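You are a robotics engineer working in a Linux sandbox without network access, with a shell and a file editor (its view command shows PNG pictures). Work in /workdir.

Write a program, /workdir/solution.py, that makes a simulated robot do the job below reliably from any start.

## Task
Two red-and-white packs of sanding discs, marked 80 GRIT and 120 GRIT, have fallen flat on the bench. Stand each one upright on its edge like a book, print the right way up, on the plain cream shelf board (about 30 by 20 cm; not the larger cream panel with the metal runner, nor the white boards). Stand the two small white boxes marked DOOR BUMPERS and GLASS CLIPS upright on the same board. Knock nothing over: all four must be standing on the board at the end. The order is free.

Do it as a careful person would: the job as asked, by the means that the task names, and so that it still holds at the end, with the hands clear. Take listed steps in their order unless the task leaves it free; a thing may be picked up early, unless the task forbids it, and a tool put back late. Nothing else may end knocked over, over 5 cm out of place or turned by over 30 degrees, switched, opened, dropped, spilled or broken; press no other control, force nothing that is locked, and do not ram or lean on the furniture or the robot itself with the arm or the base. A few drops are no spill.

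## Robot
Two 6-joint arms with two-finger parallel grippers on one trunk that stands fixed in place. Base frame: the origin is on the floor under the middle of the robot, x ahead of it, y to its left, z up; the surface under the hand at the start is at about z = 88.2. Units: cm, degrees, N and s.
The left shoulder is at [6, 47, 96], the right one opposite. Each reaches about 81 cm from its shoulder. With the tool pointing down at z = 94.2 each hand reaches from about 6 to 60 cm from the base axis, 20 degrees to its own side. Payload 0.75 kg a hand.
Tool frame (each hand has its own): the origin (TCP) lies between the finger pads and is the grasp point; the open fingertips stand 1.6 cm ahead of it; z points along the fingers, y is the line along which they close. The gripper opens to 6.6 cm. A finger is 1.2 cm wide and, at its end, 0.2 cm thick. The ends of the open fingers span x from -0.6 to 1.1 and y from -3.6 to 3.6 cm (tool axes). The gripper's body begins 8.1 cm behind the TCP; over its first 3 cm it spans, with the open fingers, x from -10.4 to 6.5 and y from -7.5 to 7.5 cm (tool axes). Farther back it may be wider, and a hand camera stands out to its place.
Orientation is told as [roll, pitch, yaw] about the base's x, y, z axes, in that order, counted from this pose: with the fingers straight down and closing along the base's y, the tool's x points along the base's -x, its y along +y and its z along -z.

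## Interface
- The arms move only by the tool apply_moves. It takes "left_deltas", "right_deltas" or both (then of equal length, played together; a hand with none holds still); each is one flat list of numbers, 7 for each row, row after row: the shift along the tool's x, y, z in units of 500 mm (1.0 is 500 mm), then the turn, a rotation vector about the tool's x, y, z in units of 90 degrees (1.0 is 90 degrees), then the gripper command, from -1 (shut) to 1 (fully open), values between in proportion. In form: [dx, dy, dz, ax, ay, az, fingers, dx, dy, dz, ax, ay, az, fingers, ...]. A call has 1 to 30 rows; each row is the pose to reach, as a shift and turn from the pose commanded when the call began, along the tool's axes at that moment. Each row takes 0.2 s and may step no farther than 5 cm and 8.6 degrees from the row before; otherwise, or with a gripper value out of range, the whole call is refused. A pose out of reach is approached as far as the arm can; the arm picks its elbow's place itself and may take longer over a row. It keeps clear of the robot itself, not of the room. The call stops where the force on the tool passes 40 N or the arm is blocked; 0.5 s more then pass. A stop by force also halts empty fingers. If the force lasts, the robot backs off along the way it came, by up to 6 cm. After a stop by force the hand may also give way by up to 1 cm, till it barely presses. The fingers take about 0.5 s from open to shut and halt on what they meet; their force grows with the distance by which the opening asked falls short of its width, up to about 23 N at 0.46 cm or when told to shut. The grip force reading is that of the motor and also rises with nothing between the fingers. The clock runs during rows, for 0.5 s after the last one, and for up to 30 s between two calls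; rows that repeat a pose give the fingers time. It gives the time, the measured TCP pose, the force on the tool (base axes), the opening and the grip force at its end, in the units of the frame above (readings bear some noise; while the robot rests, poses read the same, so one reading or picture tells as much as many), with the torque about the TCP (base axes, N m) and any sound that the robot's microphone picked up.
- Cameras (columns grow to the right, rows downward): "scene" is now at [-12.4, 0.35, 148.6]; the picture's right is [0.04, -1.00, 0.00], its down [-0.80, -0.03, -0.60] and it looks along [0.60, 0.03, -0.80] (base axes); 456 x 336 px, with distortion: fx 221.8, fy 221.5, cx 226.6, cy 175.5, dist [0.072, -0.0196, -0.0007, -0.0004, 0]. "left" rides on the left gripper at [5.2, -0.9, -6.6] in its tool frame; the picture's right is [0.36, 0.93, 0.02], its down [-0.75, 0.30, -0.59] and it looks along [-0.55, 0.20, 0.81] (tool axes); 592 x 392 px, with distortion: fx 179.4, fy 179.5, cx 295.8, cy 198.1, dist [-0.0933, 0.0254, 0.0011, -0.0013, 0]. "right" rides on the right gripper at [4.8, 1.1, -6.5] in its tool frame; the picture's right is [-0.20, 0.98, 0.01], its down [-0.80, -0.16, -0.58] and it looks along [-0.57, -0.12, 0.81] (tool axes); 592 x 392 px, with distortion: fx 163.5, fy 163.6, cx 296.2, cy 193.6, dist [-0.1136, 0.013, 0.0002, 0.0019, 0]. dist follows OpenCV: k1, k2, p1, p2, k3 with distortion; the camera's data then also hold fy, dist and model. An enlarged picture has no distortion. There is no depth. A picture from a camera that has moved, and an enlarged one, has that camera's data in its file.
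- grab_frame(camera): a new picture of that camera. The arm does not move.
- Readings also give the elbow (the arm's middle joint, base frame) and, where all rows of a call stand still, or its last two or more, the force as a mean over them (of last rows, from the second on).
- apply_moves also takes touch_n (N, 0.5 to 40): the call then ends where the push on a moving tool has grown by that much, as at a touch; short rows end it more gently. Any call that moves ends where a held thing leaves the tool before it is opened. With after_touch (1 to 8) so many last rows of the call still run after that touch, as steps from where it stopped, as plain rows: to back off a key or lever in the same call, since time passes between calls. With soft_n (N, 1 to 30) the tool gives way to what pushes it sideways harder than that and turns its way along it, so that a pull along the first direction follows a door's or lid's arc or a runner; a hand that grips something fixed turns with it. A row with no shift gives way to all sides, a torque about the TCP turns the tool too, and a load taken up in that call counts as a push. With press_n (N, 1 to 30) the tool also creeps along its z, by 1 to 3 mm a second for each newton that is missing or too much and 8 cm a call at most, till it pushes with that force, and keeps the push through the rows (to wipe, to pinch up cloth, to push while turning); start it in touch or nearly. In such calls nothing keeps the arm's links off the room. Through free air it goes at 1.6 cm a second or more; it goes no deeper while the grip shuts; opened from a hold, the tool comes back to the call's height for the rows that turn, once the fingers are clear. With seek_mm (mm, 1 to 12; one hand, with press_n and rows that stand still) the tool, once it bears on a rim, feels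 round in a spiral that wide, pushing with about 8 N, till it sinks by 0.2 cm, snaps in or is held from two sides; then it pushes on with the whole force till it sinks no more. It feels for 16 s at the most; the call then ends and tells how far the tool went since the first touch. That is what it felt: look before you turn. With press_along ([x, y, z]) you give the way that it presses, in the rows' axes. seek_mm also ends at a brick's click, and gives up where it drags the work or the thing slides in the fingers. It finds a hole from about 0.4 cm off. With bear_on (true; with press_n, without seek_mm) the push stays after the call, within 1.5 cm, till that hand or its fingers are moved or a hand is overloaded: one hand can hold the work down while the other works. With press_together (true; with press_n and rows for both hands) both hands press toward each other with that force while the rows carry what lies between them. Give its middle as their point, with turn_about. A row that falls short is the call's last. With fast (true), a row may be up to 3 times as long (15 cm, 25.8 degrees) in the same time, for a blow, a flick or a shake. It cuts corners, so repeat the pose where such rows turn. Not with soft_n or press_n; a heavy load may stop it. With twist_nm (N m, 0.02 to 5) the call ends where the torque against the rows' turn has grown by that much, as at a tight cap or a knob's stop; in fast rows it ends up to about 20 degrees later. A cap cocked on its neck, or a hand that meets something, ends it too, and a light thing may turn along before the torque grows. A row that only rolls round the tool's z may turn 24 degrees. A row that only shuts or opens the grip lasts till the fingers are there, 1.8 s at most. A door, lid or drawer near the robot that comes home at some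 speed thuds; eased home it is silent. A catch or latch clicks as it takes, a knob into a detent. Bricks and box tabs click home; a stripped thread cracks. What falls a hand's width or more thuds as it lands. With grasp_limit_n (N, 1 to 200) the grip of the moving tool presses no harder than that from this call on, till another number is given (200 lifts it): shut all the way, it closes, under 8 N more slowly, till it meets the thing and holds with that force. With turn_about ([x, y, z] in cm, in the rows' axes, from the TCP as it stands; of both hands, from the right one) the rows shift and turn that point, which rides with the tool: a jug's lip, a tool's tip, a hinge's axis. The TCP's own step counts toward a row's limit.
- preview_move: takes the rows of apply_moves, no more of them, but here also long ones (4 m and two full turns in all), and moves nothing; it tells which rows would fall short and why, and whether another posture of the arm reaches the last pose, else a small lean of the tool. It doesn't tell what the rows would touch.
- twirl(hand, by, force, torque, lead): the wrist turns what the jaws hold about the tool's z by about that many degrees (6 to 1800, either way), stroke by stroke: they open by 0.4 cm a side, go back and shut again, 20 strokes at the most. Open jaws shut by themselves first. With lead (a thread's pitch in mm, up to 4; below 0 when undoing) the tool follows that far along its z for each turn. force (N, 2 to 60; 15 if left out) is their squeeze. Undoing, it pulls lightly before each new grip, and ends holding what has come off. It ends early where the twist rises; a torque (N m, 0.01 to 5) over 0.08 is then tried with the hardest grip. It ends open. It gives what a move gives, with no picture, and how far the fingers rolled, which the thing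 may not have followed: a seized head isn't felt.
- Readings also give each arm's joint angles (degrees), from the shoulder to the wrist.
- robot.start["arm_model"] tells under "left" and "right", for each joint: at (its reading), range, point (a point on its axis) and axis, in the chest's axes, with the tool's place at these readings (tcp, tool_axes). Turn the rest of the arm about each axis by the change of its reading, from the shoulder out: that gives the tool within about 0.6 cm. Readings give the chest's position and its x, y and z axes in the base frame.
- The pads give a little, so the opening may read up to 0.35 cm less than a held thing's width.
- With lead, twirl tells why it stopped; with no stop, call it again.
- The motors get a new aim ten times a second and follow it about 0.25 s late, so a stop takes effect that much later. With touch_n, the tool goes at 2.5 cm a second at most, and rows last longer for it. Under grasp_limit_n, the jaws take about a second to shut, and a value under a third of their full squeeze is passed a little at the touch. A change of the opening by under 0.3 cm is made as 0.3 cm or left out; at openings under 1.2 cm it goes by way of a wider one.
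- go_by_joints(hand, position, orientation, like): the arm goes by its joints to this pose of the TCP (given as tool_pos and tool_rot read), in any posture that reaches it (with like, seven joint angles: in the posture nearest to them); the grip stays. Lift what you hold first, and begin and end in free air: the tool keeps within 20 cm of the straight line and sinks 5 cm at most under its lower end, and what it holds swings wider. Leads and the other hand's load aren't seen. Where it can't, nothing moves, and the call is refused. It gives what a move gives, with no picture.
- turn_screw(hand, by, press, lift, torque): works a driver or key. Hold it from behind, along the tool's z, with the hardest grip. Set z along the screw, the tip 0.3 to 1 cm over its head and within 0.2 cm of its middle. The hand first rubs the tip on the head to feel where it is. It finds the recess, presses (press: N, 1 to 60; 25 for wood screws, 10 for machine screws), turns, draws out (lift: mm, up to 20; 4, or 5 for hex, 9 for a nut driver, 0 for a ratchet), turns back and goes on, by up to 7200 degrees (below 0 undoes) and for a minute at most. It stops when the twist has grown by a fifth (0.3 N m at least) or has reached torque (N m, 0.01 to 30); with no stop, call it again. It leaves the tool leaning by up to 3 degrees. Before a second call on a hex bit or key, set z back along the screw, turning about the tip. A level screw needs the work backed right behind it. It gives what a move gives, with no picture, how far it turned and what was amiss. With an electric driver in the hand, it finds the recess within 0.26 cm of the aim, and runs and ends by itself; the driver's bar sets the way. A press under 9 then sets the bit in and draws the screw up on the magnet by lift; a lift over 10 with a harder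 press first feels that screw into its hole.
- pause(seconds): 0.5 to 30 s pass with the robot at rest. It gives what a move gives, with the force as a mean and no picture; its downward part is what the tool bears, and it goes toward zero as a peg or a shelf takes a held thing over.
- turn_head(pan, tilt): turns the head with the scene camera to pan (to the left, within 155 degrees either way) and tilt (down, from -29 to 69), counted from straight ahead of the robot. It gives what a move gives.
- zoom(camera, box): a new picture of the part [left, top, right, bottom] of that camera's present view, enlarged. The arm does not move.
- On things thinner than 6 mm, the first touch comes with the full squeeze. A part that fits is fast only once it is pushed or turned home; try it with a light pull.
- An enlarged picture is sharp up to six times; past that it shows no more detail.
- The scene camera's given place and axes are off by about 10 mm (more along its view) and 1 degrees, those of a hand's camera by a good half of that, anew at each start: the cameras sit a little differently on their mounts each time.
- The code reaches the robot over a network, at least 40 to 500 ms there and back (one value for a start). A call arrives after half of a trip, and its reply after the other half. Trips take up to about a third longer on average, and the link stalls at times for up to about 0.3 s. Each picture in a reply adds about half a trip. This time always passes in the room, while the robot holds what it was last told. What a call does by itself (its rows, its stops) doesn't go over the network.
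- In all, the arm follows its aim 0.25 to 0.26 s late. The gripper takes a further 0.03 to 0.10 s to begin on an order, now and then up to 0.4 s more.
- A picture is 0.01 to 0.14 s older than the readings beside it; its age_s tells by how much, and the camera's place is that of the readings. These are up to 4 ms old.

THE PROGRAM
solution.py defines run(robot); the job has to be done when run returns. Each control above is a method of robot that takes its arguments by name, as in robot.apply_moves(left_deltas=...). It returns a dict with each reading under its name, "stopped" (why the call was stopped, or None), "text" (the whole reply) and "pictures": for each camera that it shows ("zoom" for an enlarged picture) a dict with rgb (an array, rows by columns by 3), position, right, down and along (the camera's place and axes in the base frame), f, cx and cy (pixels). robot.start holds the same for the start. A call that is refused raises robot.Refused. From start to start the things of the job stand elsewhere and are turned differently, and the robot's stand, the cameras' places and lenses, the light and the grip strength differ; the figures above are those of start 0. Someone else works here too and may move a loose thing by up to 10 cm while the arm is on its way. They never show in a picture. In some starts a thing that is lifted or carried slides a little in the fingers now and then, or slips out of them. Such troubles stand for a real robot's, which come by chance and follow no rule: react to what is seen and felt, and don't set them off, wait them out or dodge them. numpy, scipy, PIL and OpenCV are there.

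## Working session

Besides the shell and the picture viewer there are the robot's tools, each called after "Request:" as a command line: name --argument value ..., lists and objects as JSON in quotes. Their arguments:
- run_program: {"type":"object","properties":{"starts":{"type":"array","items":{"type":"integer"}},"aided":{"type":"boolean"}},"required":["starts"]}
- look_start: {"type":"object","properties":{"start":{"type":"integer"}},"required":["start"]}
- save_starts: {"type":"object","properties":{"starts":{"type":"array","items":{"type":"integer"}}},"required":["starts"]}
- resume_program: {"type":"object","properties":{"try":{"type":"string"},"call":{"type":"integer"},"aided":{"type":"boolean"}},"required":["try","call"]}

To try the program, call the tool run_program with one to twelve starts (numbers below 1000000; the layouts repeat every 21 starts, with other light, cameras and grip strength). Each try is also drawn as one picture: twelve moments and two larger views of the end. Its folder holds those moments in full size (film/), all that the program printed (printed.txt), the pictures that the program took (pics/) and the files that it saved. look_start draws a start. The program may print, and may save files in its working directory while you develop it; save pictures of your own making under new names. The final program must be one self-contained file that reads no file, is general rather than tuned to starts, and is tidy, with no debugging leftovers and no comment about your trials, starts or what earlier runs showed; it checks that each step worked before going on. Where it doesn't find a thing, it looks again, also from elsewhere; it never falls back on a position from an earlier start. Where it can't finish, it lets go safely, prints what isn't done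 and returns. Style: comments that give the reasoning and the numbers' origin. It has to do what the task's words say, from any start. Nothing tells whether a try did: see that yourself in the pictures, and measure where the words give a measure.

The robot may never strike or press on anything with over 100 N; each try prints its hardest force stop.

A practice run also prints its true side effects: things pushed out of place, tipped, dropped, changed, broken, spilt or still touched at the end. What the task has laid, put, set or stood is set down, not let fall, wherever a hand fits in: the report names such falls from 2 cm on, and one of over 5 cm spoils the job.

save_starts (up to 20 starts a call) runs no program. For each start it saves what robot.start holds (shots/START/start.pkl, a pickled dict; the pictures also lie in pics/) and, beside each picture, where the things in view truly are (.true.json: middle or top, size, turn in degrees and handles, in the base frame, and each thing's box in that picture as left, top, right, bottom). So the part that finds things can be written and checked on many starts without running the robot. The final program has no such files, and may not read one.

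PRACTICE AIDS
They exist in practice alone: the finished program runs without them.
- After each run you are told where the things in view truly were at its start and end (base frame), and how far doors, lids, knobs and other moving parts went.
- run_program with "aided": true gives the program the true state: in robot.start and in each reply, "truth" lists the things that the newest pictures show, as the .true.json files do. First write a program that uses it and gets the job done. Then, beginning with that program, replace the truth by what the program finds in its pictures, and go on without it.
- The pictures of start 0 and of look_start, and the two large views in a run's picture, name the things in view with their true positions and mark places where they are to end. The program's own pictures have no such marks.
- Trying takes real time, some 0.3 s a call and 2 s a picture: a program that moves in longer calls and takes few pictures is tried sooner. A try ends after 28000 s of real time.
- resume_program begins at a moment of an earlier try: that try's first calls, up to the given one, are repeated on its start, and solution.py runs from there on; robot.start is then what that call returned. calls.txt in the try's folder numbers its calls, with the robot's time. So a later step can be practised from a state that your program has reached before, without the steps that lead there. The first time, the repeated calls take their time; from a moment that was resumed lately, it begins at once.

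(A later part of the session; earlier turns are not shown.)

View /workdir/v/out.png

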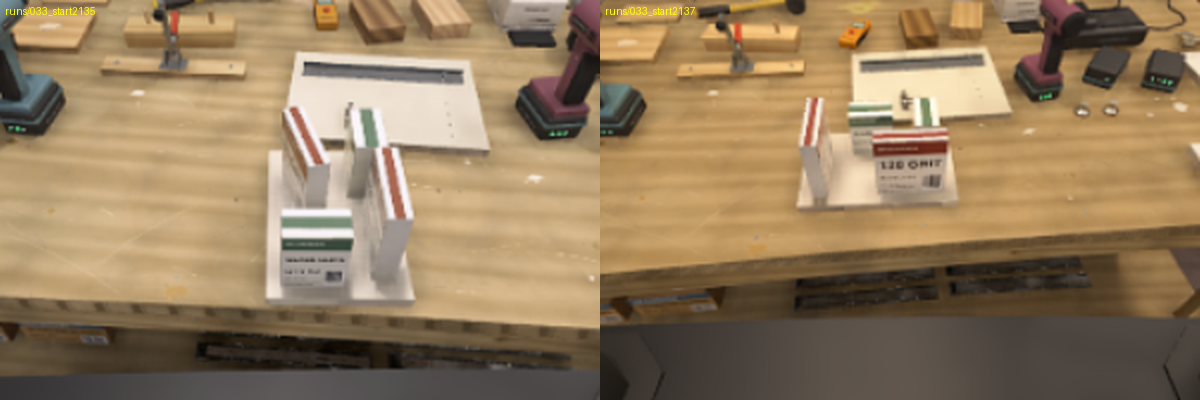

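```bash
cd /workdir && cat src/a_geometry.py src/b_vision.py
```

```text
"""Stands two packs of sanding discs and two small boxes upright on the shelf board.

The scene camera finds the board, the bench's front edge and the four cartons. The boxes stand
already, and are carried over. A pack lies flat and is too wide for the gripper, so it is first
drawn part way over the bench's edge, taken by its front and back, and swung upright on the way.
The hand's camera guides each grasp, both cameras watch what is held, and each carton is lowered
till the board bears it. The job is done when the scene camera shows all four upright on the board.
"""

from collections import Counter
from contextlib import suppress
from copy import copy
from functools import lru_cache
from itertools import product

import cv2
import numpy as np
from scipy.optimize import least_squares
from scipy.spatial import cKDTree
from scipy.spatial.transform import Rotation

# ----------------------------------------------------------------------------------------------
# Geometry. Poses are 4 x 4 matrices; lengths are in cm and angles in degrees throughout.
# ----------------------------------------------------------------------------------------------

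X, Y, UP = np.eye(3)


def unit(v):
    return v / np.maximum(np.linalg.norm(v, axis=-1, keepdims=True), 1e-9)


def ramp(value, zero, one):
    """0 at `zero`, 1 at `one`, linear between: a soft threshold."""
    return np.clip((value - zero) / (one - zero), 0, 1)


def turn(vector):
    """Rotation matrix (or matrices) of a rotation vector."""
    return Rotation.from_rotvec(np.array(vector, float), degrees=True).as_matrix()


def turn_vector(matrix):
    return Rotation.from_matrix(matrix).as_rotvec(degrees=True)


def about(axis, angle):
    """Rotation matrices about one axis, for an angle or an array of them."""
    cross, angle = np.cross(np.eye(3), axis), np.radians(angle)[..., None, None]
    return np.eye(3) + np.sin(angle) * cross + (1 - np.cos(angle)) * (cross @ cross)


def heading(v):
    return np.degrees(np.arctan2(v[1], v[0]))


def frame(rotation, position):
    pose = np.zeros(np.broadcast_shapes(np.shape(rotation)[:-2], np.shape(position)[:-1]) + (4, 4))
    pose[..., :3, :3], pose[..., :3, 3], pose[..., 3, 3] = rotation, position, 1
    return pose


def inverse(pose):
    back = np.swapaxes(pose[..., :3, :3], -1, -2)
    return frame(back, -(back @ pose[..., :3, 3:])[..., 0])


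def shifted(pose, by):
    return frame(pose[..., :3, :3], pose[..., :3, 3] + by)


def turned(pose, vector, pivot):
    """The pose turned by a rotation vector about a point."""
    rotation = turn(vector)
    return frame(rotation, pivot - rotation @ pivot) @ pose


def varied(pose, x, axes):
    """The pose shifted by x[:3] along the axes of another pose, and turned by x[3:6] about them."""
    return axes @ frame(turn(x[..., 3:6]), x[..., :3]) @ inverse(axes) @ pose


def placed(pose, points):
    """Points given in the pose's own frame (of one pose or of many), in the outer frame."""
    return points @ np.swapaxes(pose[..., :3, :3], -1, -2) + pose[..., None, :3, 3]


def gap(a, b):
    """Distance and angle between two poses."""
    step = inverse(a) @ b
    return np.linalg.norm(step[..., :3, 3], axis=-1), np.linalg.norm(turn_vector(step[..., :3, :3]), axis=-1)


def blend(a, b, share):
    """The pose that share of the way from a to b."""
    step = inverse(a) @ b
    return a @ frame(turn(share * turn_vector(step[..., :3, :3])), share * step[..., :3, 3])


def sweep(*poses):
    """Poses along straight lines through these, at most 1.5 cm and 5 degrees apart."""
    steps = [poses[0][None]]
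    for a, b in zip(poses, poses[1:]):
        cm, degrees = gap(a, b)
        steps.append(blend(a, b, np.linspace(0, 1, int(max(cm / 1.5, degrees / 5)) + 2)[1:, None]))
    return np.concatenate(steps)


def grid(*axes):
    return np.stack(np.meshgrid(*axes, indexing='ij'), -1).reshape(-1, len(axes)).astype(float)


CORNERS = grid((-1, 1), (-1, 1), (-1, 1))


class Thing:
    """A block. Its own x, y and z lie along its width, its thickness and its print's way up."""

    def __init__(self, kind, size, pose):
        self.kind, self.size, self.pose = kind, np.array(size, float), pose

    def at(self, pose):
        return Thing(self.kind, self.size, pose)

    @property
    def middle(self):
        return self.pose[..., :3, 3]

    @property
    def corners(self):
        return placed(self.pose, CORNERS * self.size / 2)

    @property
    def bottom(self):
        return self.corners[..., 2].min(-1)

    @property
    def is_upright(self):
        return self.pose[2, 2] > 0.99

    @property
    def lies_flat(self):
        return abs(self.pose[2, 1]) > 0.7

    def distance(self, points):
        """Of the points from its surface; below 0 inside."""
        beyond = abs(placed(inverse(self.pose), points)) - self.size / 2
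        return np.linalg.norm(np.maximum(beyond, 0), axis=-1) + np.minimum(beyond.max(-1), 0)

    def separation(self, other):
        """The widest gap between it and another block, along the faces' normals."""
        def beyond_faces(a, b):
            pose = inverse(a.pose) @ b.pose
            return (abs(pose[..., :3, 3]) - abs(pose[..., :3, :3]) @ b.size / 2 - a.size / 2).max(-1)

        return np.maximum(beyond_faces(self, other), beyond_faces(other, self))


# ----------------------------------------------------------------------------------------------
# Seeing. Packs, boxes and the board are all blocks. A random search over the colours of a
# block's faces finds it roughly, then a fit to its edges finds it to about a pixel.
# ----------------------------------------------------------------------------------------------

class Kind:
    """The look of a block, in coordinates from -1 to 1 along its width, thickness and height.

    A carton has a band of ink at the top of its front and back and a stripe of it along its
    top, so the ink also tells which way up the print is.
    """

    def __init__(self, name, size, ink=None):
        self.name, self.size, self.ink = name, np.array(size), ink
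        faces = [side * axis for axis in np.eye(3) for side in (1, -1)]

        # Spots on the faces, placed clear of the ink's borders.
        steps = (-0.85, -0.45, 0, 0.45, 0.85), (-0.72, 0, 0.72), (-0.8, -0.3, 0.3, 0.65, 0.87)
        spots = [(p, n) for n in faces for p in grid(*[(k,) if k else s for k, s in zip(n, steps)])]
        self.spot, self.spot_face = map(np.array, zip(*spots))
        self.spot_ink = self.inked(self.spot, self.spot_face)

        # Marks along the edges, each with the face on either side and the way into that side.
        lines = [(a + b, np.cross(a, b), (a, b), (-b, -a))
                 for i, a in enumerate(faces) for b in faces[:i] if a @ b == 0]
        rim = [(mid + t * way, sides) for mid, way, sides, _ in lines for t in (-0.75, 0, 0.75)]
        self.rim, self.rim_faces = map(np.array, zip(*rim))
        if ink:
            lines += [(UP + s * STRIPE * Y, X, (UP, UP), (Y, -Y)) for s in (1, -1)]
            lines += [(s * Y + BAND * UP, X, (s * Y, s * Y), (UP, -UP)) for s in (1, -1)]
        marks = [(mid + t * way, way, sides, inward) for mid, way, sides, inward in lines
                 for t in np.linspace(-0.9, 0.9, int(6 + abs(way @ self.size)))]
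        self.mark, self.mark_way, self.mark_faces, self.mark_inward = map(np.array, zip(*marks))
        self.mark_ink = self.inked(self.mark[:, None] + 0.01 * self.mark_inward, self.mark_faces)

    def inked(self, point, face):
        stripe = (face[..., 2] > 0) & (abs(point[..., 1]) < STRIPE)
        band = (face[..., 1] != 0) & (point[..., 2] > BAND)
        return (stripe | band) & (self.ink is not None)


# Measured in enlarged pictures: the stripe is 38 % of a carton's thickness and the band is the
# top 24 % of its height. The sizes are only first guesses; each thing is measured when found.
STRIPE, BAND = 0.38, 0.52
PACK = Kind('pack of sanding discs', (13.5, 3.0, 14.0), 'red')
BOX = Kind('small box', (9.0, 5.0, 11.0), 'green')
BOARD = Kind('shelf board', (30.0, 20.0, 1.8))

# The bench's wood reflects this share of what the cream board does, in red, green and blue.
# There is wood in every picture, so it serves to take out each camera's colour cast.
WOOD = np.array([0.755, 0.67, 0.545])
WITHIN_REACH = grid(np.arange(30, 70, 2), np.arange(-50, 51, 2), (88,))     # at about the bench's height

UNSEEN = 0.4    # the score of a colour that can't be seen: between right (1) and wrong (0 or less)
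RANDOM = np.random.default_rng(0)


def camera_pose(picture):
    axes = np.column_stack([picture['right'], picture['down'], picture['along']])
    return frame(Rotation.from_matrix(axes).as_matrix(), picture['position'])


def sample(image, pixels, outside=0):
    flat = np.clip(pixels, -1e4, 1e4).astype(np.float32).reshape(len(pixels), -1, 2)
    values = cv2.remap(image, flat, None, cv2.INTER_LINEAR, borderValue=(outside,) * 4)
    return values.reshape(pixels.shape[:-1] + image.shape[2:])


class View:
    """A picture, its camera, and its colours as they would be with the board for white."""

    def __init__(self, picture, pose, white=None, wood=WITHIN_REACH):
        self.pose = pose
        self.focal = np.array([picture['f'], picture.get('fy', picture['f'])])
        self.centre = np.array([picture['cx'], picture['cy']])
        self.dist = np.array(picture.get('dist', np.zeros(5)), float)
        rgb = cv2.GaussianBlur(np.asarray(picture['rgb'], np.float32), (0, 0), 0.7)
        self.clear = np.ones(rgb.shape[:2], np.float32)     # 0 where the robot is in the way
        self.white = self.white_by_wood(rgb, wood) if white is None else white
        self.rgb = (rgb / self.white).astype(np.float32)

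        # Log ratios don't change with shade. Typical (redness, yellowness, light):
        # card (0, -0.05, 0.1), wood (0.11, 0.2, -0.4), red ink (0.64, 0.2, -1.1),
        # green ink (-0.23, 0.1, -0.6). The limits lie between these.
        # All channels are cut off where the first one saturates, or overexposed card would look tinted.
        red, green, blue = cv2.split(np.log(np.minimum(self.rgb, np.float32(250 / self.white.max())) + 0.03))
        redness, yellowness, self.light = red - green, green - blue, green
        self.tint = redness - 0.55 * yellowness     # 0 for wood, and for card lit by the wood
        self.ink = {
            'red': ramp(self.tint, 0.1, 0.3) * ramp(self.light, -2.8, -2.3),
            'green': (ramp(self.tint, -0.06, -0.16) * ramp(redness, 0.08, 0)
                      * ramp(yellowness, -0.12, -0.02) * ramp(self.light, -2.2, -1.7)),
            None: np.zeros_like(red)}
        self.pale = (ramp(redness + yellowness, 0.29, 0.12) * ramp(abs(self.tint), 0.16, 0.08)
                     * ramp(self.light, -1.6, -1.1))
        self.bright = self.pale * ramp(self.light, -0.7, -0.3)      # card or board facing up

    def white_by_wood(self, rgb, spots):
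        """Leaving out the dark ones, which show the robot or the floor, most of these spots show bare wood."""
        colours = sample(rgb, self.pixels(spots))
        return np.median(colours[colours[:, 1] >= np.percentile(colours[:, 1], 90) / 2], axis=0) / WOOD

    def project(self, points):
        """Pixels of points in the camera's frame; far outside the picture if they can't show."""
        depth = np.maximum(points[..., 2], 0.01)
        x, y = points[..., 0] / depth, points[..., 1] / depth
        r2 = np.minimum(x * x + y * y, 4.0)     # the lens model is of no use farther out
        k1, k2, p1, p2, k3 = self.dist
        gain = np.where(r2 < 4.0, 1 + r2 * (k1 + r2 * (k2 + r2 * k3)), 10)
        bent = (x * gain + 2 * p1 * x * y + p2 * (r2 + 2 * x * x),
                y * gain + 2 * p2 * x * y + p1 * (r2 + 2 * y * y))
        return np.stack(bent, -1) * self.focal + self.centre

    def pixels(self, points):
        return self.project(placed(inverse(self.pose), points))

    def hide(self, points):
        """Marks what a convex body covers."""
        pixels = np.clip(self.pixels(points), -3000, 3000).astype(np.int32)
        cv2.fillConvexPoly(self.clear, cv2.convexHull(pixels), 0)

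    def without(self, bodies):
        view = copy(self)
        view.clear = self.clear.copy()
        for points in bodies:
            view.hide(points)
        return view

    def without_ink_of(self, cartons):
        """The view without these cartons' inked tops, so that they aren't taken for another's."""
        top = 1.08 * np.maximum(CORNERS, (-1, -1, BAND - 0.15))
        return self.without(placed(carton.pose, top * carton.size / 2) for carton in cartons)

    def looking_past(self, others, thing):
        """The view without those of the others that stand between the thing and the camera."""
        spots = placed(thing.pose, thing.kind.mark[::3] * thing.size / 2)
        rays = spots + unit(self.pose[:3, 3] - spots) * np.arange(1, 30)[:, None, None]
        return self.without(other.corners for other in others if other is not thing
                            and (thing.kind is BOARD or other.distance(rays).min() < 0))

    def on_level(self, pixels, height):
        """Where the pixels' rays meet that height."""
        lens = np.array([[self.focal[0], 0, self.centre[0]], [0, self.focal[1], self.centre[1]], UP])
        flat = cv2.undistortPoints(np.array(pixels, float).reshape(-1, 1, 2), lens, self.dist)[:, 0]
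        rays = np.column_stack([flat, np.ones(len(flat))]) @ self.pose[:3, :3].T
        return self.pose[:3, 3] + rays * ((height - self.pose[2, 3]) / np.minimum(rays[:, 2], -0.01))[:, None]


def bare_wood(picture):
    """The third of the spots within reach that look most like wood in a picture of the scene camera."""
    view = View(picture, camera_pose(picture))
    unlike = abs(sample(view.rgb, view.pixels(WITHIN_REACH)) / WOOD - 1).max(1)
    return WITHIN_REACH[unlike <= np.quantile(unlike, 1 / 3)]


def colour_score(view, kind, sizes, poses):
    """How well the colours agree with the block at each pose (camera frame); 2 at best."""
    half = np.reshape(sizes, (-1, 1, 3)) / 2
    eye = -np.einsum('nij,ni->nj', poses[:, :3, :3], poses[:, :3, 3])

    def facing(points, faces):
        return (eye @ faces.T - (points * faces).sum(-1)) / np.linalg.norm(eye, axis=1)[:, None]

    def mean(values, weights):
        return ((values * weights).sum(1) + 0.3 * UNSEEN) / (weights.sum(1) + 0.3)

    def colours(points):
        return np.moveaxis(sample(maps, view.project(placed(poses, points))), -1, 0)

    maps = np.dstack([view.ink[kind.ink], view.pale, view.bright, view.clear]) * view.clear[..., None]
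    spots, rim = kind.spot * half, kind.rim * half
    shown = np.clip(facing(spots, kind.spot_face), 0, 0.6)
    outline = facing(rim, kind.rim_faces[:, 0]) * facing(rim, kind.rim_faces[:, 1]) < 0
    ink, pale, bright, clear = colours(spots)
    upward = view.pose[2, :3] @ poses[:, :3, :3] @ kind.spot_face.T > 0.7
    card = np.where(upward, bright, pale)
    # The glossy front of a carton that lies flat may mirror a lamp, which makes its ink look like card.
    washed_out = np.where(upward & (kind.spot_face[:, 1] != 0), UNSEEN, -0.5)
    out_ink, out_pale, _, _ = colours(rim + 0.7 * kind.rim_faces.sum(1))    # beside the outline
    unseen = UNSEEN * (1 - clear)
    return (mean(ink + washed_out * card + unseen, shown * kind.spot_ink)
            + mean(card - ink + unseen, shown * ~kind.spot_ink)
            - mean(out_ink + (0.4 if kind.ink else 1) * out_pale, outline))


def search(score, guesses, spread):
    """The best parameters found by breeding from the best guesses, and their score.

    spread holds the first step for each parameter, or rows of steps in several together.
    """
    spread = np.diag(spread) if np.ndim(spread) == 1 else spread
    for shrink in (1, 0.75, 0.55, 0.4, 0.3, 0.2, 0.12):
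        best = guesses[np.argsort(-score(guesses))[:40]]
        young = np.repeat(best, 10, axis=0)
        guesses = np.vstack([best, young + shrink * RANDOM.normal(size=young.shape) @ spread])
    scores = score(guesses)
    return guesses[scores.argmax()], scores.max()


def colour_steps(view, pixels, outward, offsets, suits):
    """For each mark and each offset along its normal, how much like its edge that looks (0 to 1).

    suits(inner, outer) rates the colours at pixels on both sides of a step.
    """
    step = outward[:, None]
    line = pixels[:, None] + step * offsets[:, None]
    inner, outer = sample(view.rgb, line - 0.7 * step), sample(view.rgb, line + 0.7 * step)
    slope = np.linalg.norm(inner - outer, axis=-1)
    peak = slope >= cv2.dilate(slope, np.ones((1, 7), np.uint8))
    peak[:, [0, -1]] = False
    contrast = slope / (0.1 + np.linalg.norm(inner + outer, axis=-1) / 2)
    clear = sample(view.clear, line - 3 * step) * sample(view.clear, line + 3 * step) > 0.99
    return peak * clear * ramp(contrast, 0.015, 0.08) * suits(line - 2 * step, line + 2 * step)


def fit_marks(view, marks, x, mean, sigma, reaches):
    """Moves the parameters x, believed to be mean +- sigma, till a model's edges lie on the picture's.

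    marks(x) gives a function from parameters to the pixels of the marks that show at x, their
    outward normals and their rating of colours. Edges are sought within each of the reaches
    (pixels) in turn. Returns x and the share of the marks that lie on an edge.
    """
    x, sigma = np.array(x, float), np.array(sigma, float)
    for reach in reaches:
        locate, outward, suits = marks(x)
        pixels = locate(x)
        seen = sample(view.clear, pixels) > 0.99 if len(pixels) else np.zeros(0)
        if seen.sum() < 20:
            return x, 0.0
        rows, offsets = np.arange(len(pixels)), np.arange(-reach, reach + 0.01, 0.25)
        steps = colour_steps(view, pixels, outward, offsets, suits) * seen[:, None]
        slopes = np.column_stack([((locate(x + d) - pixels) * outward).sum(1) * 1000
                                  for d in np.diag(sigma / 1000)]) * seen[:, None]
        pull = (mean - x) / sigma

        # First the move that suits all marks together, so that print or a neighbouring edge
        # can't capture a part of them; then least squares on the steps nearest to that.
        width = 0.6 + reach / 8
        nearness = np.minimum(steps @ np.exp(-((offsets[:, None] - offsets) / width) ** 2), 1)
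        nearness[:, [0, -1]] = 0

        def score(moves):
            index = np.clip(np.rint((moves @ slopes.T + reach) * 4), 0, len(offsets) - 1)
            return nearness[rows, index.astype(int)].sum(1) - ((moves - pull) ** 2).sum(1)

        stiffness = slopes.T @ slopes / seen.sum() / (reach / 8) ** 2 + np.eye(len(x))
        spread = np.linalg.cholesky(np.linalg.inv(stiffness)).T
        guesses = RANDOM.normal(size=(1500, len(x))) @ spread * np.linspace(0, 2, 1500)[:, None]
        move, _ = search(score, guesses, 0.7 * spread)
        for _ in range(4):
            trust = steps * np.exp(-((offsets - (slopes @ move)[:, None]) / (1.5 * width)) ** 2)
            offset, trust = offsets[trust.argmax(1)], trust.max(1)
            move = np.linalg.solve(slopes.T @ (slopes * trust[:, None]) + np.eye(len(x)),
                                   slopes.T @ (offset * trust) + pull)
        x += move * sigma
    found = (abs(offset - slopes @ move) < 0.43 * reach) & (trust > 0.1)
    # Between card and more card, or the board, an edge may be too faint to show.
    faint = np.minimum(*(sample(view.pale, pixels + side * outward) for side in (3, -3))) > 0.3
    return x, found.sum() / np.where(faint & ~found, 0.4, 1)[seen].sum()


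def fit_block(view, kind, model, x, mean, sigma):
    """Edge fit of a block; model(x) gives its pose in the camera's frame and its size."""
    sign = -1 if kind.ink == 'green' else 1

    def marks(now):
        pose, size = model(now)
        to_eye = unit(inverse(pose)[:3, 3] - kind.mark * size / 2)
        shown = (kind.mark_faces * to_eye[:, None]).sum(-1) > 0.1      # not just grazed
        keep = np.flatnonzero(shown.any(1) & ~(shown & kind.mark_ink).all(1))
        side = (shown * (1 + kind.mark_ink)).argmax(1)[keep]            # the inner side: ink first
        inked, crease = kind.mark_ink[keep, side][:, None], shown[keep].all(1)[:, None]

        def locate(trial, by=0):
            pose, size = model(trial)
            return view.project(placed(pose, kind.mark[keep] * size / 2 + by))

        def suits(inner, outer):
            ink = ramp(sign * (sample(view.tint, inner) - sample(view.tint, outer)), 0.02, 0.1)
            no_ink = (1 - sample(view.ink[kind.ink], inner)) * (1 - sample(view.ink[kind.ink], outer))
            pale_in, pale_out = sample(view.pale, inner), sample(view.pale, outer)
            beyond = np.where(crease, pale_out, 1 - pale_out)       # more card, or likely wood
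            return np.where(inked, ink, no_ink * (0.4 + 0.6 * pale_in) * (0.5 + 0.5 * beyond))

        pixels = locate(now)
        normal = unit(locate(now, 0.02 * kind.mark_way[keep]) - pixels)[:, ::-1] * (1, -1)
        inward = locate(now, 0.02 * kind.mark_inward[keep, side]) - pixels
        return locate, -normal * np.sign((normal * inward).sum(1))[:, None], suits

    # Nearer than 8 cm, the half millimetre by which a size may be off comes to more than a pixel.
    pose, size = model(mean)
    coarse = 8 / np.clip(Thing(kind, size, pose).distance(np.zeros((1, 3)))[0], 3, 8)
    return fit_marks(view, marks, x, mean, sigma, coarse * np.array([20, 12, 6, 3]))


def best_of(attempts, enough=0.9):
    """The best of these attempts, each (result, support); no more are made once one is good enough."""
    best = None, -1.0
    for attempt in attempts:
        best = max(best, attempt, key=lambda found: found[1])
        if best[1] >= enough:
            break
    return best


# The outline of a fingertip as the hand's camera sees it: outer edge, end and inner edge, in tool
# axes with y counted from the pad. Fitted once to pictures of the gripper.
FINGER_OUTLINE = np.array([[[1.60, 1.17, -1.4], [0.85, 0.27, 1.6]],
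                           [[0.85, 0.04, 1.6], [-0.11, 0.04, 1.6]],
                           [[-0.11, 0.04, 1.6], [-1.12, 0.30, -1.4]]])
MIRROR = np.array([1, -1, 1])


def fit_mount(view, mount, opening):
    """The hand camera's true pose in the tool's frame, from where it sees the open fingertips."""
    ends = FINGER_OUTLINE + opening / 2 * Y
    way = np.tile(ends[:, 1] - ends[:, 0], (10, 1))
    points = np.linspace(ends[:, 0], ends[:, 1], 12)[1:-1].reshape(-1, 3)
    points, way = np.vstack([points, points * MIRROR]), np.vstack([way, -way * MIRROR])

    def moved(x):
        return frame(mount[:3, :3] @ turn(x[3:]), mount[:3, 3] + x[:3])

    def locate(x, by=0):
        return view.project(placed(inverse(moved(x)), points + by))

    def dark_inside(inner, outer):
        dark = sample(view.light, inner)
        return ramp(dark, -0.9, -1.3) * ramp(sample(view.light, outer) - dark, 0.2, 0.7)

    def marks(x):
        return locate, unit(locate(x, 0.01 * way) - locate(x))[:, ::-1] * (-1, 1), dark_inside

    sigma = np.array([0.5, 0.5, 0.6, 0.4, 0.4, 0.4])    # as much as a hand's camera may be off
    x, support = best_of(fit_marks(view, marks, guess, np.zeros(6), sigma, (24, 12, 6, 3))
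                         for guess in RANDOM.normal(size=(12, 6)) * sigma)
    return moved(x), support


def hide_fingers(view, mount, opening):
    """Marks what the fingers cover in a hand's picture."""
    ends = FINGER_OUTLINE + opening / 2 * Y
    for side in (np.ones(3), MIRROR):
        (outer, a), _, (b, inner) = view.project(placed(inverse(mount), ends * side))
        wedge = np.array([a + 8 * (outer - a), a, b, b + 8 * (inner - b)])
        cv2.fillPoly(view.clear, [np.rint(wedge).astype(np.int32)], 0)


def fit_near(view, thing, sigma, axes):
    """A thing's pose as this view has it, and the fit's support.

    It is sought round where it should be, within about sigma: three shifts along the axes and
    three turns about them.
    """
    kind, size, sigma = thing.kind, thing.size, np.array(sigma, float)

    def seen(x):
        return inverse(view.pose) @ varied(thing.pose, x, axes)

    def score(xs):
        return colour_score(view, kind, size, seen(xs)) - 0.02 * ((xs / sigma) ** 2).sum(1)

    def attempt(afresh):
        x = search(score, RANDOM.normal(size=(1500, 6)) * sigma, 0.35 * sigma)[0] if afresh else np.zeros(6)
        x, support = fit_block(view, kind, lambda x: (seen(x), size), x, np.zeros(6), sigma)
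        # Card in the shade may look as dull as wood. It passes where the edges can't fit by chance.
        least = 0.3 if support > 0.85 or sigma[:3].max() < 0.5 else 0.7 if kind.ink else 0.6
        return view.pose @ seen(x), support * (colour_score(view, kind, size, seen(x)[None])[0] > least)

    return best_of((attempt(k > 0) for k in range(5)), 0.85)
```

```bash
cd /workdir && cat src/c_arm.py
```

```text
# ----------------------------------------------------------------------------------------------
# The arms. Ways are worked out in joint angles, so that every row is known to be within reach.
# Joints here are waist, shoulder, elbow, forearm roll, wrist pitch and wrist roll, all counted
# in the right arm's sense.
# ----------------------------------------------------------------------------------------------

# From robot.start["arm_model"]: the distances between the joints, and the upper arm's crank.
UPPER_ARM, FOREARM, HAND, CRANK = 30.59, 30.0, 19.97, 11.25
# The joints' ranges, cut short of the straight wrist, where a small step of the tool needs a large
# one of the joints, and of the stretched elbow, where friction alone reads as 40 N and stops a move.
LOWEST = np.array([-174, -103, 42, -174, 5, -174])
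HIGHEST = np.array([174, 69, 168, 174, 125, 174])
# From readings set against commands: each joint sags by so much, and friction makes it trail by
# so much. The shoulder's figures are those at 50 cm of reach, and grow in proportion to it.
SAG, STICTION = np.array([0, 1.3, 0.45, 0.1, -0.1, 0]), np.array([0.2, 0.95, 0.5, 0.25, 0.3, 0.2])
FINGERS_DOWN = np.diag([-1.0, 1.0, -1.0])
FULL_OPENING = 6.6
SQUEEZE = 15        # N; ten times a carton's weight, and two thirds of the full grip
TIP = np.array([0.35, 0, 1.6])      # midway between the fingertips, from FINGER_OUTLINE


class Trouble(Exception):
    """A step didn't work out; the bench has to be looked at afresh."""


def forward(joints):
    """The tool's pose, counted from the shoulder, for one set of joint angles or many."""
    waist, shoulder, elbow, roll, pitch, twist = np.moveaxis(joints, -1, 0)
    upper, fore = (about(UP, waist) @ about(Y, shoulder + bend) for bend in (CRANK, elbow))
    tool = fore @ about(UP, roll) @ about(Y, pitch) @ about(UP, twist)
    return frame(tool, (UPPER_ARM * upper + FOREARM * fore + HAND * tool)[..., 2])


def backward(pose):
    """Joint angles for one pose or many, counted from the shoulder; stretched if out of reach."""
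    def acos(value):
        return np.degrees(np.arccos(np.clip(value, -1, 1)))

    def atan(y, x):
        return np.degrees(np.arctan2(y, x))

    wrist = pose[..., :3, 3] - HAND * pose[..., :3, 2]
    span = np.linalg.norm(wrist, axis=-1)
    waist = atan(wrist[..., 1], wrist[..., 0])
    shoulder = (acos(wrist[..., 2] / span) - CRANK
                - acos((UPPER_ARM ** 2 + span ** 2 - FOREARM ** 2) / (2 * UPPER_ARM * span)))
    elbow = acos((span ** 2 - UPPER_ARM ** 2 - FOREARM ** 2) / (2 * UPPER_ARM * FOREARM)) + CRANK
    rest = about(Y, -shoulder - elbow) @ about(UP, -waist) @ pose[..., :3, :3]
    return np.stack([waist, shoulder, elbow, atan(rest[..., 1, 2], rest[..., 0, 2]),
                     acos(rest[..., 2, 2]), atan(rest[..., 2, 1], -rest[..., 2, 0])], -1)


def leeway(joints):
    """Degrees to the nearest joint limit; below 0 if out of reach.

    The last degrees of a stretching elbow add little reach, so they count for less.
    """
    return np.minimum((joints - LOWEST) * (1, 1, 0.6, 1, 1, 1), HIGHEST - joints).min(-1)


def aim_for(joints, sense):
    """What to command for the joints to end at these angles, each turning in that sense (-1 to 1)."""
    reach = np.linalg.norm(forward(joints)[..., :2, 3], axis=-1, keepdims=True)
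    return joints + np.where(np.arange(6) == 1, reach / 50, 1) * (STICTION * sense - SAG)


def block_points(low, high, step=2.5):
    return grid(*[np.linspace(a, b, int(np.ceil((b - a) / step)) + 1) for a, b in zip(low, high)])


# The hand's bulk in tool axes, from the robot's description and from pictures of it: the rail
# that carries the fingers, the bracket on its back and the wrist.
HAND_PARTS = [block_points((-3.2, -7.5, -12), (3.2, 7.5, -8.1)),
              block_points((-10.4, -2.6, -14), (-3.2, 2.6, -8.1)),
              block_points((-3.3, -3.3, -23), (3.3, 3.3, -12), 4)]
# A finger is a wedge: (z, half its width, inner face, outer face), y counted from the pad.
FINGER = np.array([(TIP[0] + side * half, y, z) for side in (-1, 0, 1) for z, half, *faces in
                   ((1.6, 0.5, 0, 0.3), (0, 0.95, 0.15, 0.75), (-2, 1.55, 0.35, 1.4),
                    (-4.5, 2.4, 0.6, 2.4), (-8, 2.4, 0.6, 2.4)) for y in faces])
# For quick estimates: the open fingers' ends, their roots and the rail as three blocks.
HAND_BLOCKS = [Thing(None, size, frame(np.eye(3), z * UP))
               for size, z in (((3, 9.2, 3.6), -0.2), ((4.8, 11.4, 4), -6), ((6.4, 15, 4), -10))]


class Arm:
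    """One arm. Poses given to it are true ones, in the frame of the scene camera's survey.

    The readings are off by a fixed angle in each joint, and the survey by a shift. Both are
    learned from what the hand's camera sees.
    """

    def __init__(self, robot, side):
        self.robot, self.side = robot, side
        start = robot.start
        self.shoulder = np.add(start['chest position'], start['arm_model'][side]['point'][1])
        # Parked, the hand hangs 28 cm over the bench, out of the scene camera's way.
        self.parked = np.array([15.0 if side == 'left' else -15.0, -15, 85, 0, 110, 0])
        self.bias, self.offset, self.sightings = np.zeros(6), np.zeros(3), []
        self.read(start)
        self.aim, self.asked = self.joints, FULL_OPENING
        pictures = start['pictures']        # the fingers and the board fill much of what a hand sees of the bench
        view = View(pictures[side], camera_pose(pictures[side]), wood=bare_wood(pictures['scene']))
        self.white = view.white
        self.mount, _ = fit_mount(view, inverse(self.pose) @ view.pose, self.opening)
        self.hand = np.vstack(self.hand_parts(FULL_OPENING))

    def read(self, reply):
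        rotation = Rotation.from_euler('xyz', reply[self.side + '_tool_rot'], degrees=True).as_matrix()
        self.joints = backward(frame(rotation @ FINGERS_DOWN, reply[self.side + '_tool_pos'] - self.shoulder))
        self.opening = reply[self.side + '_gripper_width']

    def pose_at(self, joints):
        return shifted(forward(joints + self.bias), self.shoulder + self.offset)

    def joints_for(self, pose):
        return backward(shifted(pose, -self.shoulder - self.offset)) - self.bias

    @property
    def pose(self):
        return self.pose_at(self.joints)

    def learn(self, true_pose):
        """Takes in that the tool is truly at this pose now."""
        self.sightings = self.sightings[-7:] + [(self.joints, true_pose)]       # so a false one doesn't last
        sigma = np.array([1.2, 0.7, 0.7, 3, 2.5, 4, 1.5, 1.5, 1.5])     # biases, then the shift

        def misfit(x):
            self.bias, self.offset = np.split(x * sigma, [6])
            errors = [x]
            for reading, seen in self.sightings:
                pose = self.pose_at(reading)
                trust = 2 if seen is true_pose else 1
                errors += [trust * (pose - seen)[:3, 3] / 0.4,
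                           trust * turn_vector(pose[:3, :3] @ seen[:3, :3].T) / 1.4]
            return np.concatenate(errors)

        misfit(least_squares(misfit, np.r_[self.bias, self.offset] / sigma, ftol=1e-3).x)
        self.offset += (true_pose - self.pose)[:3, 3]       # exact where it is needed next

    def hand_parts(self, opening):
        finger = FINGER + opening / 2 * Y
        camera = placed(self.mount, CORNERS * 1.0 - 0.8 * UP)     # a small cube behind its lens
        return [finger, finger * MIRROR, camera] + HAND_PARTS

    def parts(self):
        """Points of the hand's and the arm's parts as they are now, each part roughly convex."""
        tool, shoulder = self.pose, self.shoulder + self.offset
        wrist = tool[:3, 3] - HAND * tool[:3, 2]
        elbow = shoulder + UPPER_ARM * (about(UP, self.joints[0]) @ about(Y, self.joints[1] + CRANK))[:, 2]
        links = [(np.linspace(a, b, 7)[:, None] + 2.6 * CORNERS).reshape(-1, 3)
                 for a, b in ((wrist, elbow), (elbow, shoulder))]
        return [placed(tool, part) for part in self.hand_parts(self.opening)] + links

    def room_to_body(self, joints):
        """How far the hand is from where the robot would halt it, for its deck or the arm's base.

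        As preview_move tells, the deck begins 11.8 cm under the shoulder and ends 12.5 cm ahead
        of it, and the base takes up 10 cm round it.
        """
        x, y, z = np.moveaxis(placed(forward(joints), self.hand), -1, 0)
        return np.minimum(np.maximum(z + 11.8, x - 12.5), np.hypot(x, y) - 10).min(-1)

    def can_follow(self, poses, spare=0):
        """Whether the tool can go through these poses with so many degrees, and as many mm, to spare.

        An arm that has less to spare as it stands needs no more than that, so it can always get away.
        """
        joints = np.vstack([self.joints, self.joints_for(poses)])
        now, *ahead = np.minimum(leeway(joints), 10 * self.room_to_body(joints))
        return min(ahead) > min(spare, now - 1) and abs(np.diff(joints[1:], axis=0)).max() < 30

    def view_of(self, picture):
        view = View(picture, self.pose @ self.mount, self.white)
        hide_fingers(view, self.mount, self.opening)
        return view

    def look(self):
        return self.view_of(self.robot.grab_frame(camera=self.side)['pictures'][self.side])

    def play(self, rows, **options):
        """One call of apply_moves through these joint angles."""
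        steps = inverse(forward(self.aim)) @ forward(rows)
        numbers = np.c_[steps[:, :3, 3] / 50, turn_vector(steps[:, :3, :3]) / 90,
                        np.full(len(rows), 2 * self.asked / FULL_OPENING - 1)]
        if 'press_n' in options:
            options['press_along'] = (-self.pose[2, :3]).tolist()       # straight down
        try:
            reply = self.robot.apply_moves(**{self.side + '_deltas': numbers.ravel().tolist()}, **options)
        except self.robot.Refused as refusal:
            raise Trouble(f'a move was refused ({refusal})') from refusal
        self.read(reply)
        self.aim = rows[-1]
        if reply['stopped'] or 'out of reach' in reply['text']:
            self.aim = self.joints      # the robot then counts the next rows from where it has got to
            raise Trouble('the arm was stopped' if reply['stopped'] else 'the arm fell short')

    def follow(self, way, pace, **options):
        """Moves through a list of joint angles, at `pace` cm a row or less."""
        way = np.vstack([self.aim, np.clip(way, LOWEST, HIGHEST)])
        fine = np.vstack([np.linspace(a, b, int(abs(b - a).max() / 2) + 2) for a, b in zip(way, way[1:])])
        cm, degrees = gap(forward(fine[:-1]), forward(fine[1:]))
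        swing = min(7.8, 2.6 * pace)        # a row may turn the tool by 8.6 degrees at most
        # A large joint that swings fast reads as a force on the tool, and would stop the call.
        joint = (abs(np.diff(fine, axis=0)) / (0.7, 0.7, 0.7, 1.2, 1.2, 1.2)).max(1)
        done = np.r_[0, np.cumsum(np.max([cm / pace, degrees / swing, joint / swing], axis=0))]
        steps = np.r_[0.5, np.ones(max(0, int(np.ceil(done[-1] - 1)))), 0.5]     # ease in and out
        marks = np.cumsum(steps) / steps.sum() * done[-1]
        rows = np.column_stack([np.interp(marks, done, column) for column in fine.T])
        for first in range(0, len(rows), 30):
            self.play(rows[first:first + 30], **options)

    def move(self, poses, pace, **options):
        """Moves the tool through poses that lie close together."""
        if not self.can_follow(poses, -1):
            raise Trouble('the way is out of reach')
        joints = self.joints_for(poses)
        sense = np.clip(20 * unit(np.diff(joints, axis=0)), -1, 1)
        self.follow(aim_for(joints, np.vstack([sense[0], sense])), pace, **options)

    def move_to(self, pose, pace):
        self.move(sweep(self.pose, pose), pace)

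    def step_to(self, pose):
        """A short step from where the tool is read to be. Joints that turn back first take up their slack."""
        step = self.joints_for(pose) - self.joints
        sense = np.sign(step) * (abs(step) > 0.08)
        taut = aim_for(self.joints, 0.85 * sense)
        taut = np.where(sense * (taut - self.aim) > 0, taut, self.aim)
        self.follow([taut, taut + step], 0.7)

    def settle(self, pose):
        for _ in range(3):
            cm, degrees = gap(self.pose, pose)
            if cm < 0.22 and degrees < 1:
                return
            self.step_to(pose)
        if gap(self.pose, pose)[0] > 1:
            raise Trouble('the hand is held back')

    def grip(self, opening):
        self.asked = opening
        self.play(np.array([self.aim] * 3), grasp_limit_n=SQUEEZE)

    @property
    def is_holding(self):
        return self.asked == 0 and self.opening > 2       # the thinnest carton is 3 cm

    def raised(self, joints):
        """The same posture with the forearm as high as when parked."""
        return np.r_[joints[0], self.parked[1:3], joints[3:]]

    def way_up(self, pose):
        """From a pose to 12 cm over it, or as high as the arm reaches."""
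        ways = (sweep(pose, shifted(pose, cm * UP)) for cm in (12, 8, 4))
        return next((way for way in ways if self.can_follow(way, 2)), sweep(pose, pose))

    def swing_to(self, pose):
        """From the parked place: round at that height, then down."""
        joints = self.joints_for(self.way_up(pose)[::-1])
        self.follow([self.raised(joints[0]), *joints], 4.0)

    @property
    def is_parked(self):
        return np.allclose(self.aim, self.parked)

    def park(self):
        joints = self.joints_for(self.way_up(self.pose_at(self.aim)))
        self.follow([*joints, self.raised(joints[-1]), self.parked], 4.5)
        # Rows count from the pose last commanded, which can't be read. This call sets it outright.
        pose = shifted(forward(self.parked), self.shoulder)
        angles = Rotation.from_matrix(pose[:3, :3] @ FINGERS_DOWN).as_euler('xyz', degrees=True)
        with suppress(self.robot.Refused):
            self.read(self.robot.go_by_joints(hand=self.side, position=pose[:3, 3].tolist(),
                                              orientation=angles.tolist()))
```

```bash
cd /workdir && cat src/d_bench.py
```

```text
# ----------------------------------------------------------------------------------------------
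# The bench, as the scene camera sees it.
# ----------------------------------------------------------------------------------------------

# The ways in which a carton can rest; the last is on its head.
UPRIGHT, FLAT, ON_SIDE = np.eye(3), turn(90 * X), turn(90 * Y)
RESTS = UPRIGHT, FLAT, ON_SIDE, turn(180 * X)


def resting(spots, rest, size, level):
    """The pose of a block that rests on a level at (x, y, yaw); of one such spot or of many."""
    height = level + abs(rest[2]) @ np.transpose(size) / 2
    return frame(about(UP, spots[..., 2]) @ rest, spots[..., :3] * (1, 1, 0) + np.multiply.outer(height, UP))


class Bench:
    """The board, the bench's height and front edge, the tools that stand on it, and the cartons."""

    def __init__(self, robot, arms):
        self.robot, self.arms = robot, arms
        self.correction, self.white, self.whole = np.eye(4), None, None
        self.board = self.level = self.shelf = self.edge = self.outward = self.top = self.tools = None
        self.things = []        # the cartons whose places are known
        self.missing = [Thing(kind, kind.size, None) for kind in (PACK, PACK, BOX, BOX)]

    def survey(self):
        """Looks at the board and each carton, and searches for whatever isn't where it was.

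        Tells whether the board and the bench's edge are known.
        """
        board_seen = self.board is not None and self.follow(self.board)
        self.missing += [thing for thing in self.things if not (self.follow(thing) and self.can_rest(thing))]
        self.things = [thing for thing in self.things if thing not in self.missing]
        for pan, tilt in ((0, 48), (18, 48), (-18, 48), (0, 38), (0, 56)):
            if board_seen and self.top and not self.missing:
                break
            self.face(pan, tilt)
            overview = self.overview()
            board_seen = board_seen or self.find_board(overview)
            if board_seen and (self.top or self.find_edge(overview)):
                for thing in list(self.missing):
                    if self.find(thing, overview):
                        self.missing.remove(thing)
                        self.things.append(thing)
                self.find_tools()
        return board_seen and self.top is not None

    def face(self, pan, tilt):
        self.robot.turn_head(pan=pan, tilt=tilt)
        self.whole = self.view_of(self.robot.grab_frame(camera='scene')['pictures']['scene'])

    def view_of(self, picture):
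        view = View(picture, camera_pose(picture) @ self.correction, self.white)
        self.white = view.white
        for arm in self.arms:
            for part in arm.parts():
                view.hide(part)
        return view

    def close_up(self, point, radius):
        """An enlarged picture that shows so many cm round a point."""
        rows, columns = self.whole.clear.shape
        depth = placed(inverse(self.whole.pose), point[None])[0, 2]
        half = min(self.whole.focal[1] * radius / depth, rows / 2 - 1) * np.array([columns / rows, 1])
        centre = np.clip(self.whole.pixels(point[None])[0], half, (columns, rows) - half - 1)
        box = [int(n) for n in (*centre - half, *centre + half)]
        return self.view_of(self.robot.zoom(camera='scene', box=box)['pictures']['zoom'])

    def overview(self):
        """All of the bench that the arms reach."""
        return self.close_up(self.whole.on_level([self.whole.centre], 88)[0], 45)

    def find_board(self, overview):
        """Finds the board. The first time, its known size gives the camera's tilt and the bench's height."""
        level = self.level or 88
        sigma = (5, 5, 10, 0.01, 0.01, 0.01) if self.level else (5, 5, 10, 1.5, 1, 1)

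        def rough_score(spots):
            poses = inverse(overview.pose) @ resting(spots, UPRIGHT, BOARD.size, level)
            return colour_score(overview, BOARD, BOARD.size, poses)

        def camera(x):
            return turned(view.pose, (x[4], x[5], 0), view.pose[:3, 3])

        def model(x):
            return inverse(camera(x)) @ resting(x, UPRIGHT, BOARD.size, x[3]), BOARD.size

        spots = grid(np.arange(25, 70, 2.5), np.arange(-35, 36, 2.5), np.arange(0, 180, 15))
        for _ in range(3):
            spot, _ = search(rough_score, spots, (1.5, 1.5, 8))
            view = self.close_up(np.r_[spot[:2], level], 19)
            for thing in self.things:
                view.hide(thing.corners)
            guess = np.r_[spot, level, 0, 0]
            x, support = best_of(fit_block(view, BOARD, model, guess, guess, sigma) for _ in range(4))
            # The larger panel fits only as a board that is much nearer than the bench can be.
            if support > 0.75 and abs(x[3] - level) < 6 and abs(x[4:]).max() < 3.5:
                self.correction = self.correction @ inverse(view.pose) @ camera(x)
                self.whole.pose = overview.pose = camera(x)
                self.level, self.shelf = x[3], x[3] + BOARD.size[2]
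                self.board = Thing(BOARD, BOARD.size, resting(x, UPRIGHT, BOARD.size, x[3]))
                return True
            spots = spots[np.linalg.norm(spots[:, :2] - spot[:2], axis=1) > 12]
        return False

    def find_edge(self, overview):
        """The front edge is the line where the lit top gives way to the shaded front."""
        along = np.arange(-50, 50, 1.0)
        lit = ramp(overview.light, -0.95, -0.35)        # the front's light is -0.9, the top's -0.4

        def step(lines):
            points = np.stack(np.broadcast_arrays(lines[:, :1] + lines[:, 1:] * along, along, self.level), -1)

            def at(image, cm):
                return sample(image, overview.pixels(points + cm * X))

            bare = at(overview.clear, -1) * (1 - at(overview.bright, 1))     # not a carton's or the board's edge
            return (bare * (at(lit, 0.35) - at(lit, -0.35) + at(lit, 1.5) - at(lit, -1.5)) / 2).mean(1)

        lines = grid(np.arange(10, self.board.corners[:, 0].min() + 4, 0.5), np.arange(-0.25, 0.25, 0.0125))
        (x, slope), contrast = search(step, lines, (0.3, 0.007))
        if contrast > 0.15:
            self.edge, self.outward = np.array([x, 0, self.level]), unit(np.array([-1, slope, 0]))
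            self.top = Thing(None, (100, 300, 20), frame(about(UP, heading(self.outward)),
                                                         self.edge - 50 * self.outward - 10 * UP))
        return self.top is not None

    def overhang(self, points):
        return (points - self.edge) @ self.outward

    def find_tools(self):
        """The spots of the bench that show dark, as the power tools' feet do. Shadows are lighter."""
        view = self.whole.without(thing.corners for thing in self.things)
        dark = (cv2.medianBlur(view.light, 5) < -1.15) * view.clear
        spots = grid(np.arange(20, 95), np.arange(-80, 81), (self.level,))
        self.tools = cKDTree(spots[(sample(dark, view.pixels(spots)) > 0.5) & (self.overhang(spots) < -8), :2])

    def at_rest(self, spots, rest, sizes):
        """Poses of a carton at these spots: on the bench, on the board, or aslant on the board's rim."""
        poses, axes = resting(spots, rest, sizes, self.level), self.board.pose[:3, :2]
        aside = (poses[:, :3, 3] - self.board.middle) @ axes
        extent = (abs(axes.T @ poses[:, :3, :3]) * np.reshape(sizes, (-1, 1, 3))).sum(-1) / 2
        beyond = (abs(aside) - BOARD.size[:2] / 2) / extent     # 0: its middle on the rim; 1: clear of it
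        rim = np.eye(2)[beyond.argmax(1)]
        beyond, extent = beyond.max(1), (extent * rim).sum(1)
        overlaps = self.board.separation(Thing(None, np.reshape(sizes, (-1, 3)).mean(0), poses)) < -0.2
        rise = BOARD.size[2] * overlaps / (1 + np.maximum(beyond, 0))
        slope = np.degrees(np.minimum(rise / extent, 0.35)) * (beyond > 0)
        tilt = turn(slope[:, None] * np.cross(UP, np.sign(aside) * rim @ axes.T))
        return frame(tilt @ poses[:, :3, :3], poses[:, :3, 3] + rise[:, None] * UP)

    def settled(self, thing):
        """The pose in which a carton would rest where it is, on the face that is lowest."""
        rest = max((rest @ about(UP, angle) for rest in RESTS for angle in (0, 180)),
                   key=lambda rest: rest[2] @ thing.pose[2, :3])
        spot = np.r_[thing.middle[:2], heading(thing.pose[:3, :3] @ rest[0])]
        return self.at_rest(spot[None], rest, thing.size)[0]

    def can_rest(self, thing):
        """Whether its height and tilt suit its place. On the board, aslant and on the bench look much alike."""
        cm, degrees = gap(thing.pose, self.settled(thing))
        return cm < 0.9 and degrees < 6

    def guesses(self, view, thing, rest):
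        """Spots (x, y, yaw, scale), each of which lays some inked spot of a carton on some inked pixel."""
        kind, size = thing.kind, thing.size
        faintest = 0.2 if kind is PACK and rest is FLAT else 0.5        # glare leaves little of the ink
        ink = np.argwhere(cv2.blur(view.ink[kind.ink] * view.clear, (2, 2)) > faintest)[:, ::-1]
        ground = view.on_level(ink, self.level + size[2] / 2) if len(ink) else np.zeros((0, 3))
        ink = ink[(ground[:, 0] < 92) & (abs(ground[:, 1]) < 65) & (self.overhang(ground) < 16)]
        if len(ink) < 5:
            return np.zeros((0, 4))
        # Pixels in a large patch are drawn less often, so that a small patch gets its turn too.
        cells = ink // 16 @ (1, 1000)
        _, cell, count = np.unique(cells, return_inverse=True, return_counts=True)
        pixels = RANDOM.choice(ink, 3000, p=count[cell] ** -0.5 / (count[cell] ** -0.5).sum())
        spots = np.c_[np.zeros((3000, 2)), RANDOM.uniform(0, 360, 3000), np.ones(3000)]
        inked = RANDOM.choice(kind.spot[kind.spot_ink], 3000) * size / 2
        inked = placed(resting(spots, rest, size, self.level + 0.9), inked[:, None])[:, 0]
        spots[:, :2] = (view.on_level(pixels, inked[:, 2]) - inked)[:, :2]
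        return spots

    def rough_place(self, view, thing, rest):
        """The pose of a carton that best suits the colours in view, and its score."""
        kind, size, spots = thing.kind, thing.size, self.guesses(view, thing, rest)
        if rest is FLAT and thing.pose is not None and thing.lies_flat:     # glare may leave no ink at all
            last = np.r_[thing.middle[:2], heading(thing.pose[:, 2]) + 90, 1]
            spots = np.vstack([spots, RANDOM.normal(last, (4, 4, 10, 0), (1000, 4))])
        if not len(spots):
            return None, -1.0

        def score(spots):
            sizes = spots[:, 3:] * size
            poses = self.at_rest(spots, rest, sizes)
            overlap = sum(ramp(other.separation(thing.at(poses)), -0.5, -2.5) for other in self.things)
            return (colour_score(view, kind, sizes, inverse(view.pose) @ poses)
                    - 10 * (spots[:, 3] - 1) ** 2 - overlap)

        spot, best = search(score, spots, (1, 1, 8, 0.02 if thing.pose is None else 0))
        return self.at_rest(spot[None], rest, size)[0], best

    def exact_place(self, view, thing, rest):
        """The carton as it rests so in this view, and the fit's support. A new one is also measured."""
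        def model(x):
            size = thing.size * (1 + x[6] + x[7:])
            pose = shifted(varied(rough, x, axes), abs(rest[2]) @ (size - thing.size) / 2 * UP)
            return inverse(view.pose) @ pose, size

        rough, score = self.rough_place(view.without_ink_of(self.things), thing, rest)
        if score < 0.6:
            return None, 0.0
        view, axes = view.looking_past(self.things, thing.at(rough)), frame(UPRIGHT, rough[:3, 3])
        # Sizes vary by some percent, mostly all together; a pack's thickness varies by itself.
        loose = np.array([0.06, 0.01, 0.05 if thing.kind is PACK else 0.01, 0.01])
        loose *= 1 if thing.pose is None else 0.01
        sigma = np.r_[self.freedom(thing.at(rough)) * (3, 3, 1, 1, 1, 2.5), loose]
        x, support = fit_block(view, thing.kind, model, np.zeros(10), np.zeros(10), sigma)
        pose, size = model(x)
        looks_right = colour_score(view, thing.kind, size, pose[None])[0] > 1.05
        return Thing(thing.kind, size, view.pose @ pose), support * looks_right

    def find(self, thing, overview):
        """Searches the whole bench for a carton; tells whether it was found."""
        overview = overview.without_ink_of(self.things)
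        for _ in range(6):      # tools of the same colour may look likelier from afar
            rough, score = best_of((self.rough_place(overview, thing, rest) for rest in RESTS), 2)
            if score < 0.6:
                break
            view = self.close_up(rough[:3, 3], 14)
            found, support = best_of((self.exact_place(view, thing, rest) for rest in RESTS), 1)
            if support > 0.72:
                thing.pose, thing.size = found.pose, found.size
                return True
            overview.hide(thing.at(rough).corners)
        return False

    def freedom(self, thing):
        """How far a thing at rest may be from where it is believed to be; more if it is on the board's rim."""
        inside = (BOARD.size / 2 - abs(placed(inverse(self.board.pose), thing.middle[None])))[0, :2].min()
        aslant = inside < 1 and self.board.separation(thing) < 0.3
        return np.array([1, 1, 0.4, 4, 4, 4] if aslant else [1, 1, 0.02, 0.1, 0.1, 4])

    def look_at(self, thing, sigma=None, axes=None):
        """The pose of a thing that is near where it is believed to be; None if it isn't seen there."""
        if sigma is None:
            sigma, axes = self.freedom(thing), frame(UPRIGHT, thing.middle)
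        view = self.close_up(thing.middle, 19 if thing is self.board else 13)
        pose, support = fit_near(view.looking_past(self.things, thing), thing, sigma, axes)
        return pose if support > 0.65 else None

    def follow(self, thing):
        """Brings a thing's pose up to date; tells whether it is still about there."""
        pose = self.look_at(thing)
        if pose is not None:
            thing.pose = pose
        return pose is not None

    def board_has_moved(self):
        before = self.board.corners
        if not self.follow(self.board):
            self.find_board(self.overview())
        return self.board.distance(before).max() > 0.8

    def margin(self, thing):
        """How far inside the board's rim a thing is."""
        corners = placed(inverse(self.board.pose), thing.corners)
        return (self.board.size / 2 - abs(corners))[..., :2].min((-1, -2))

    def stands_on_board(self, thing):
        return thing.is_upright and abs(thing.bottom - self.shelf) < 0.9 and self.margin(thing) > 0

    def others(self, *things):
        """The other cartons. One that has gone missing may only be hidden, so its last place counts as taken."""
        return [other for other in self.things + self.missing if other.pose is not None and other not in things]

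    def obstacles(self, thing):
        return [self.top, self.board] + self.others(thing)
```

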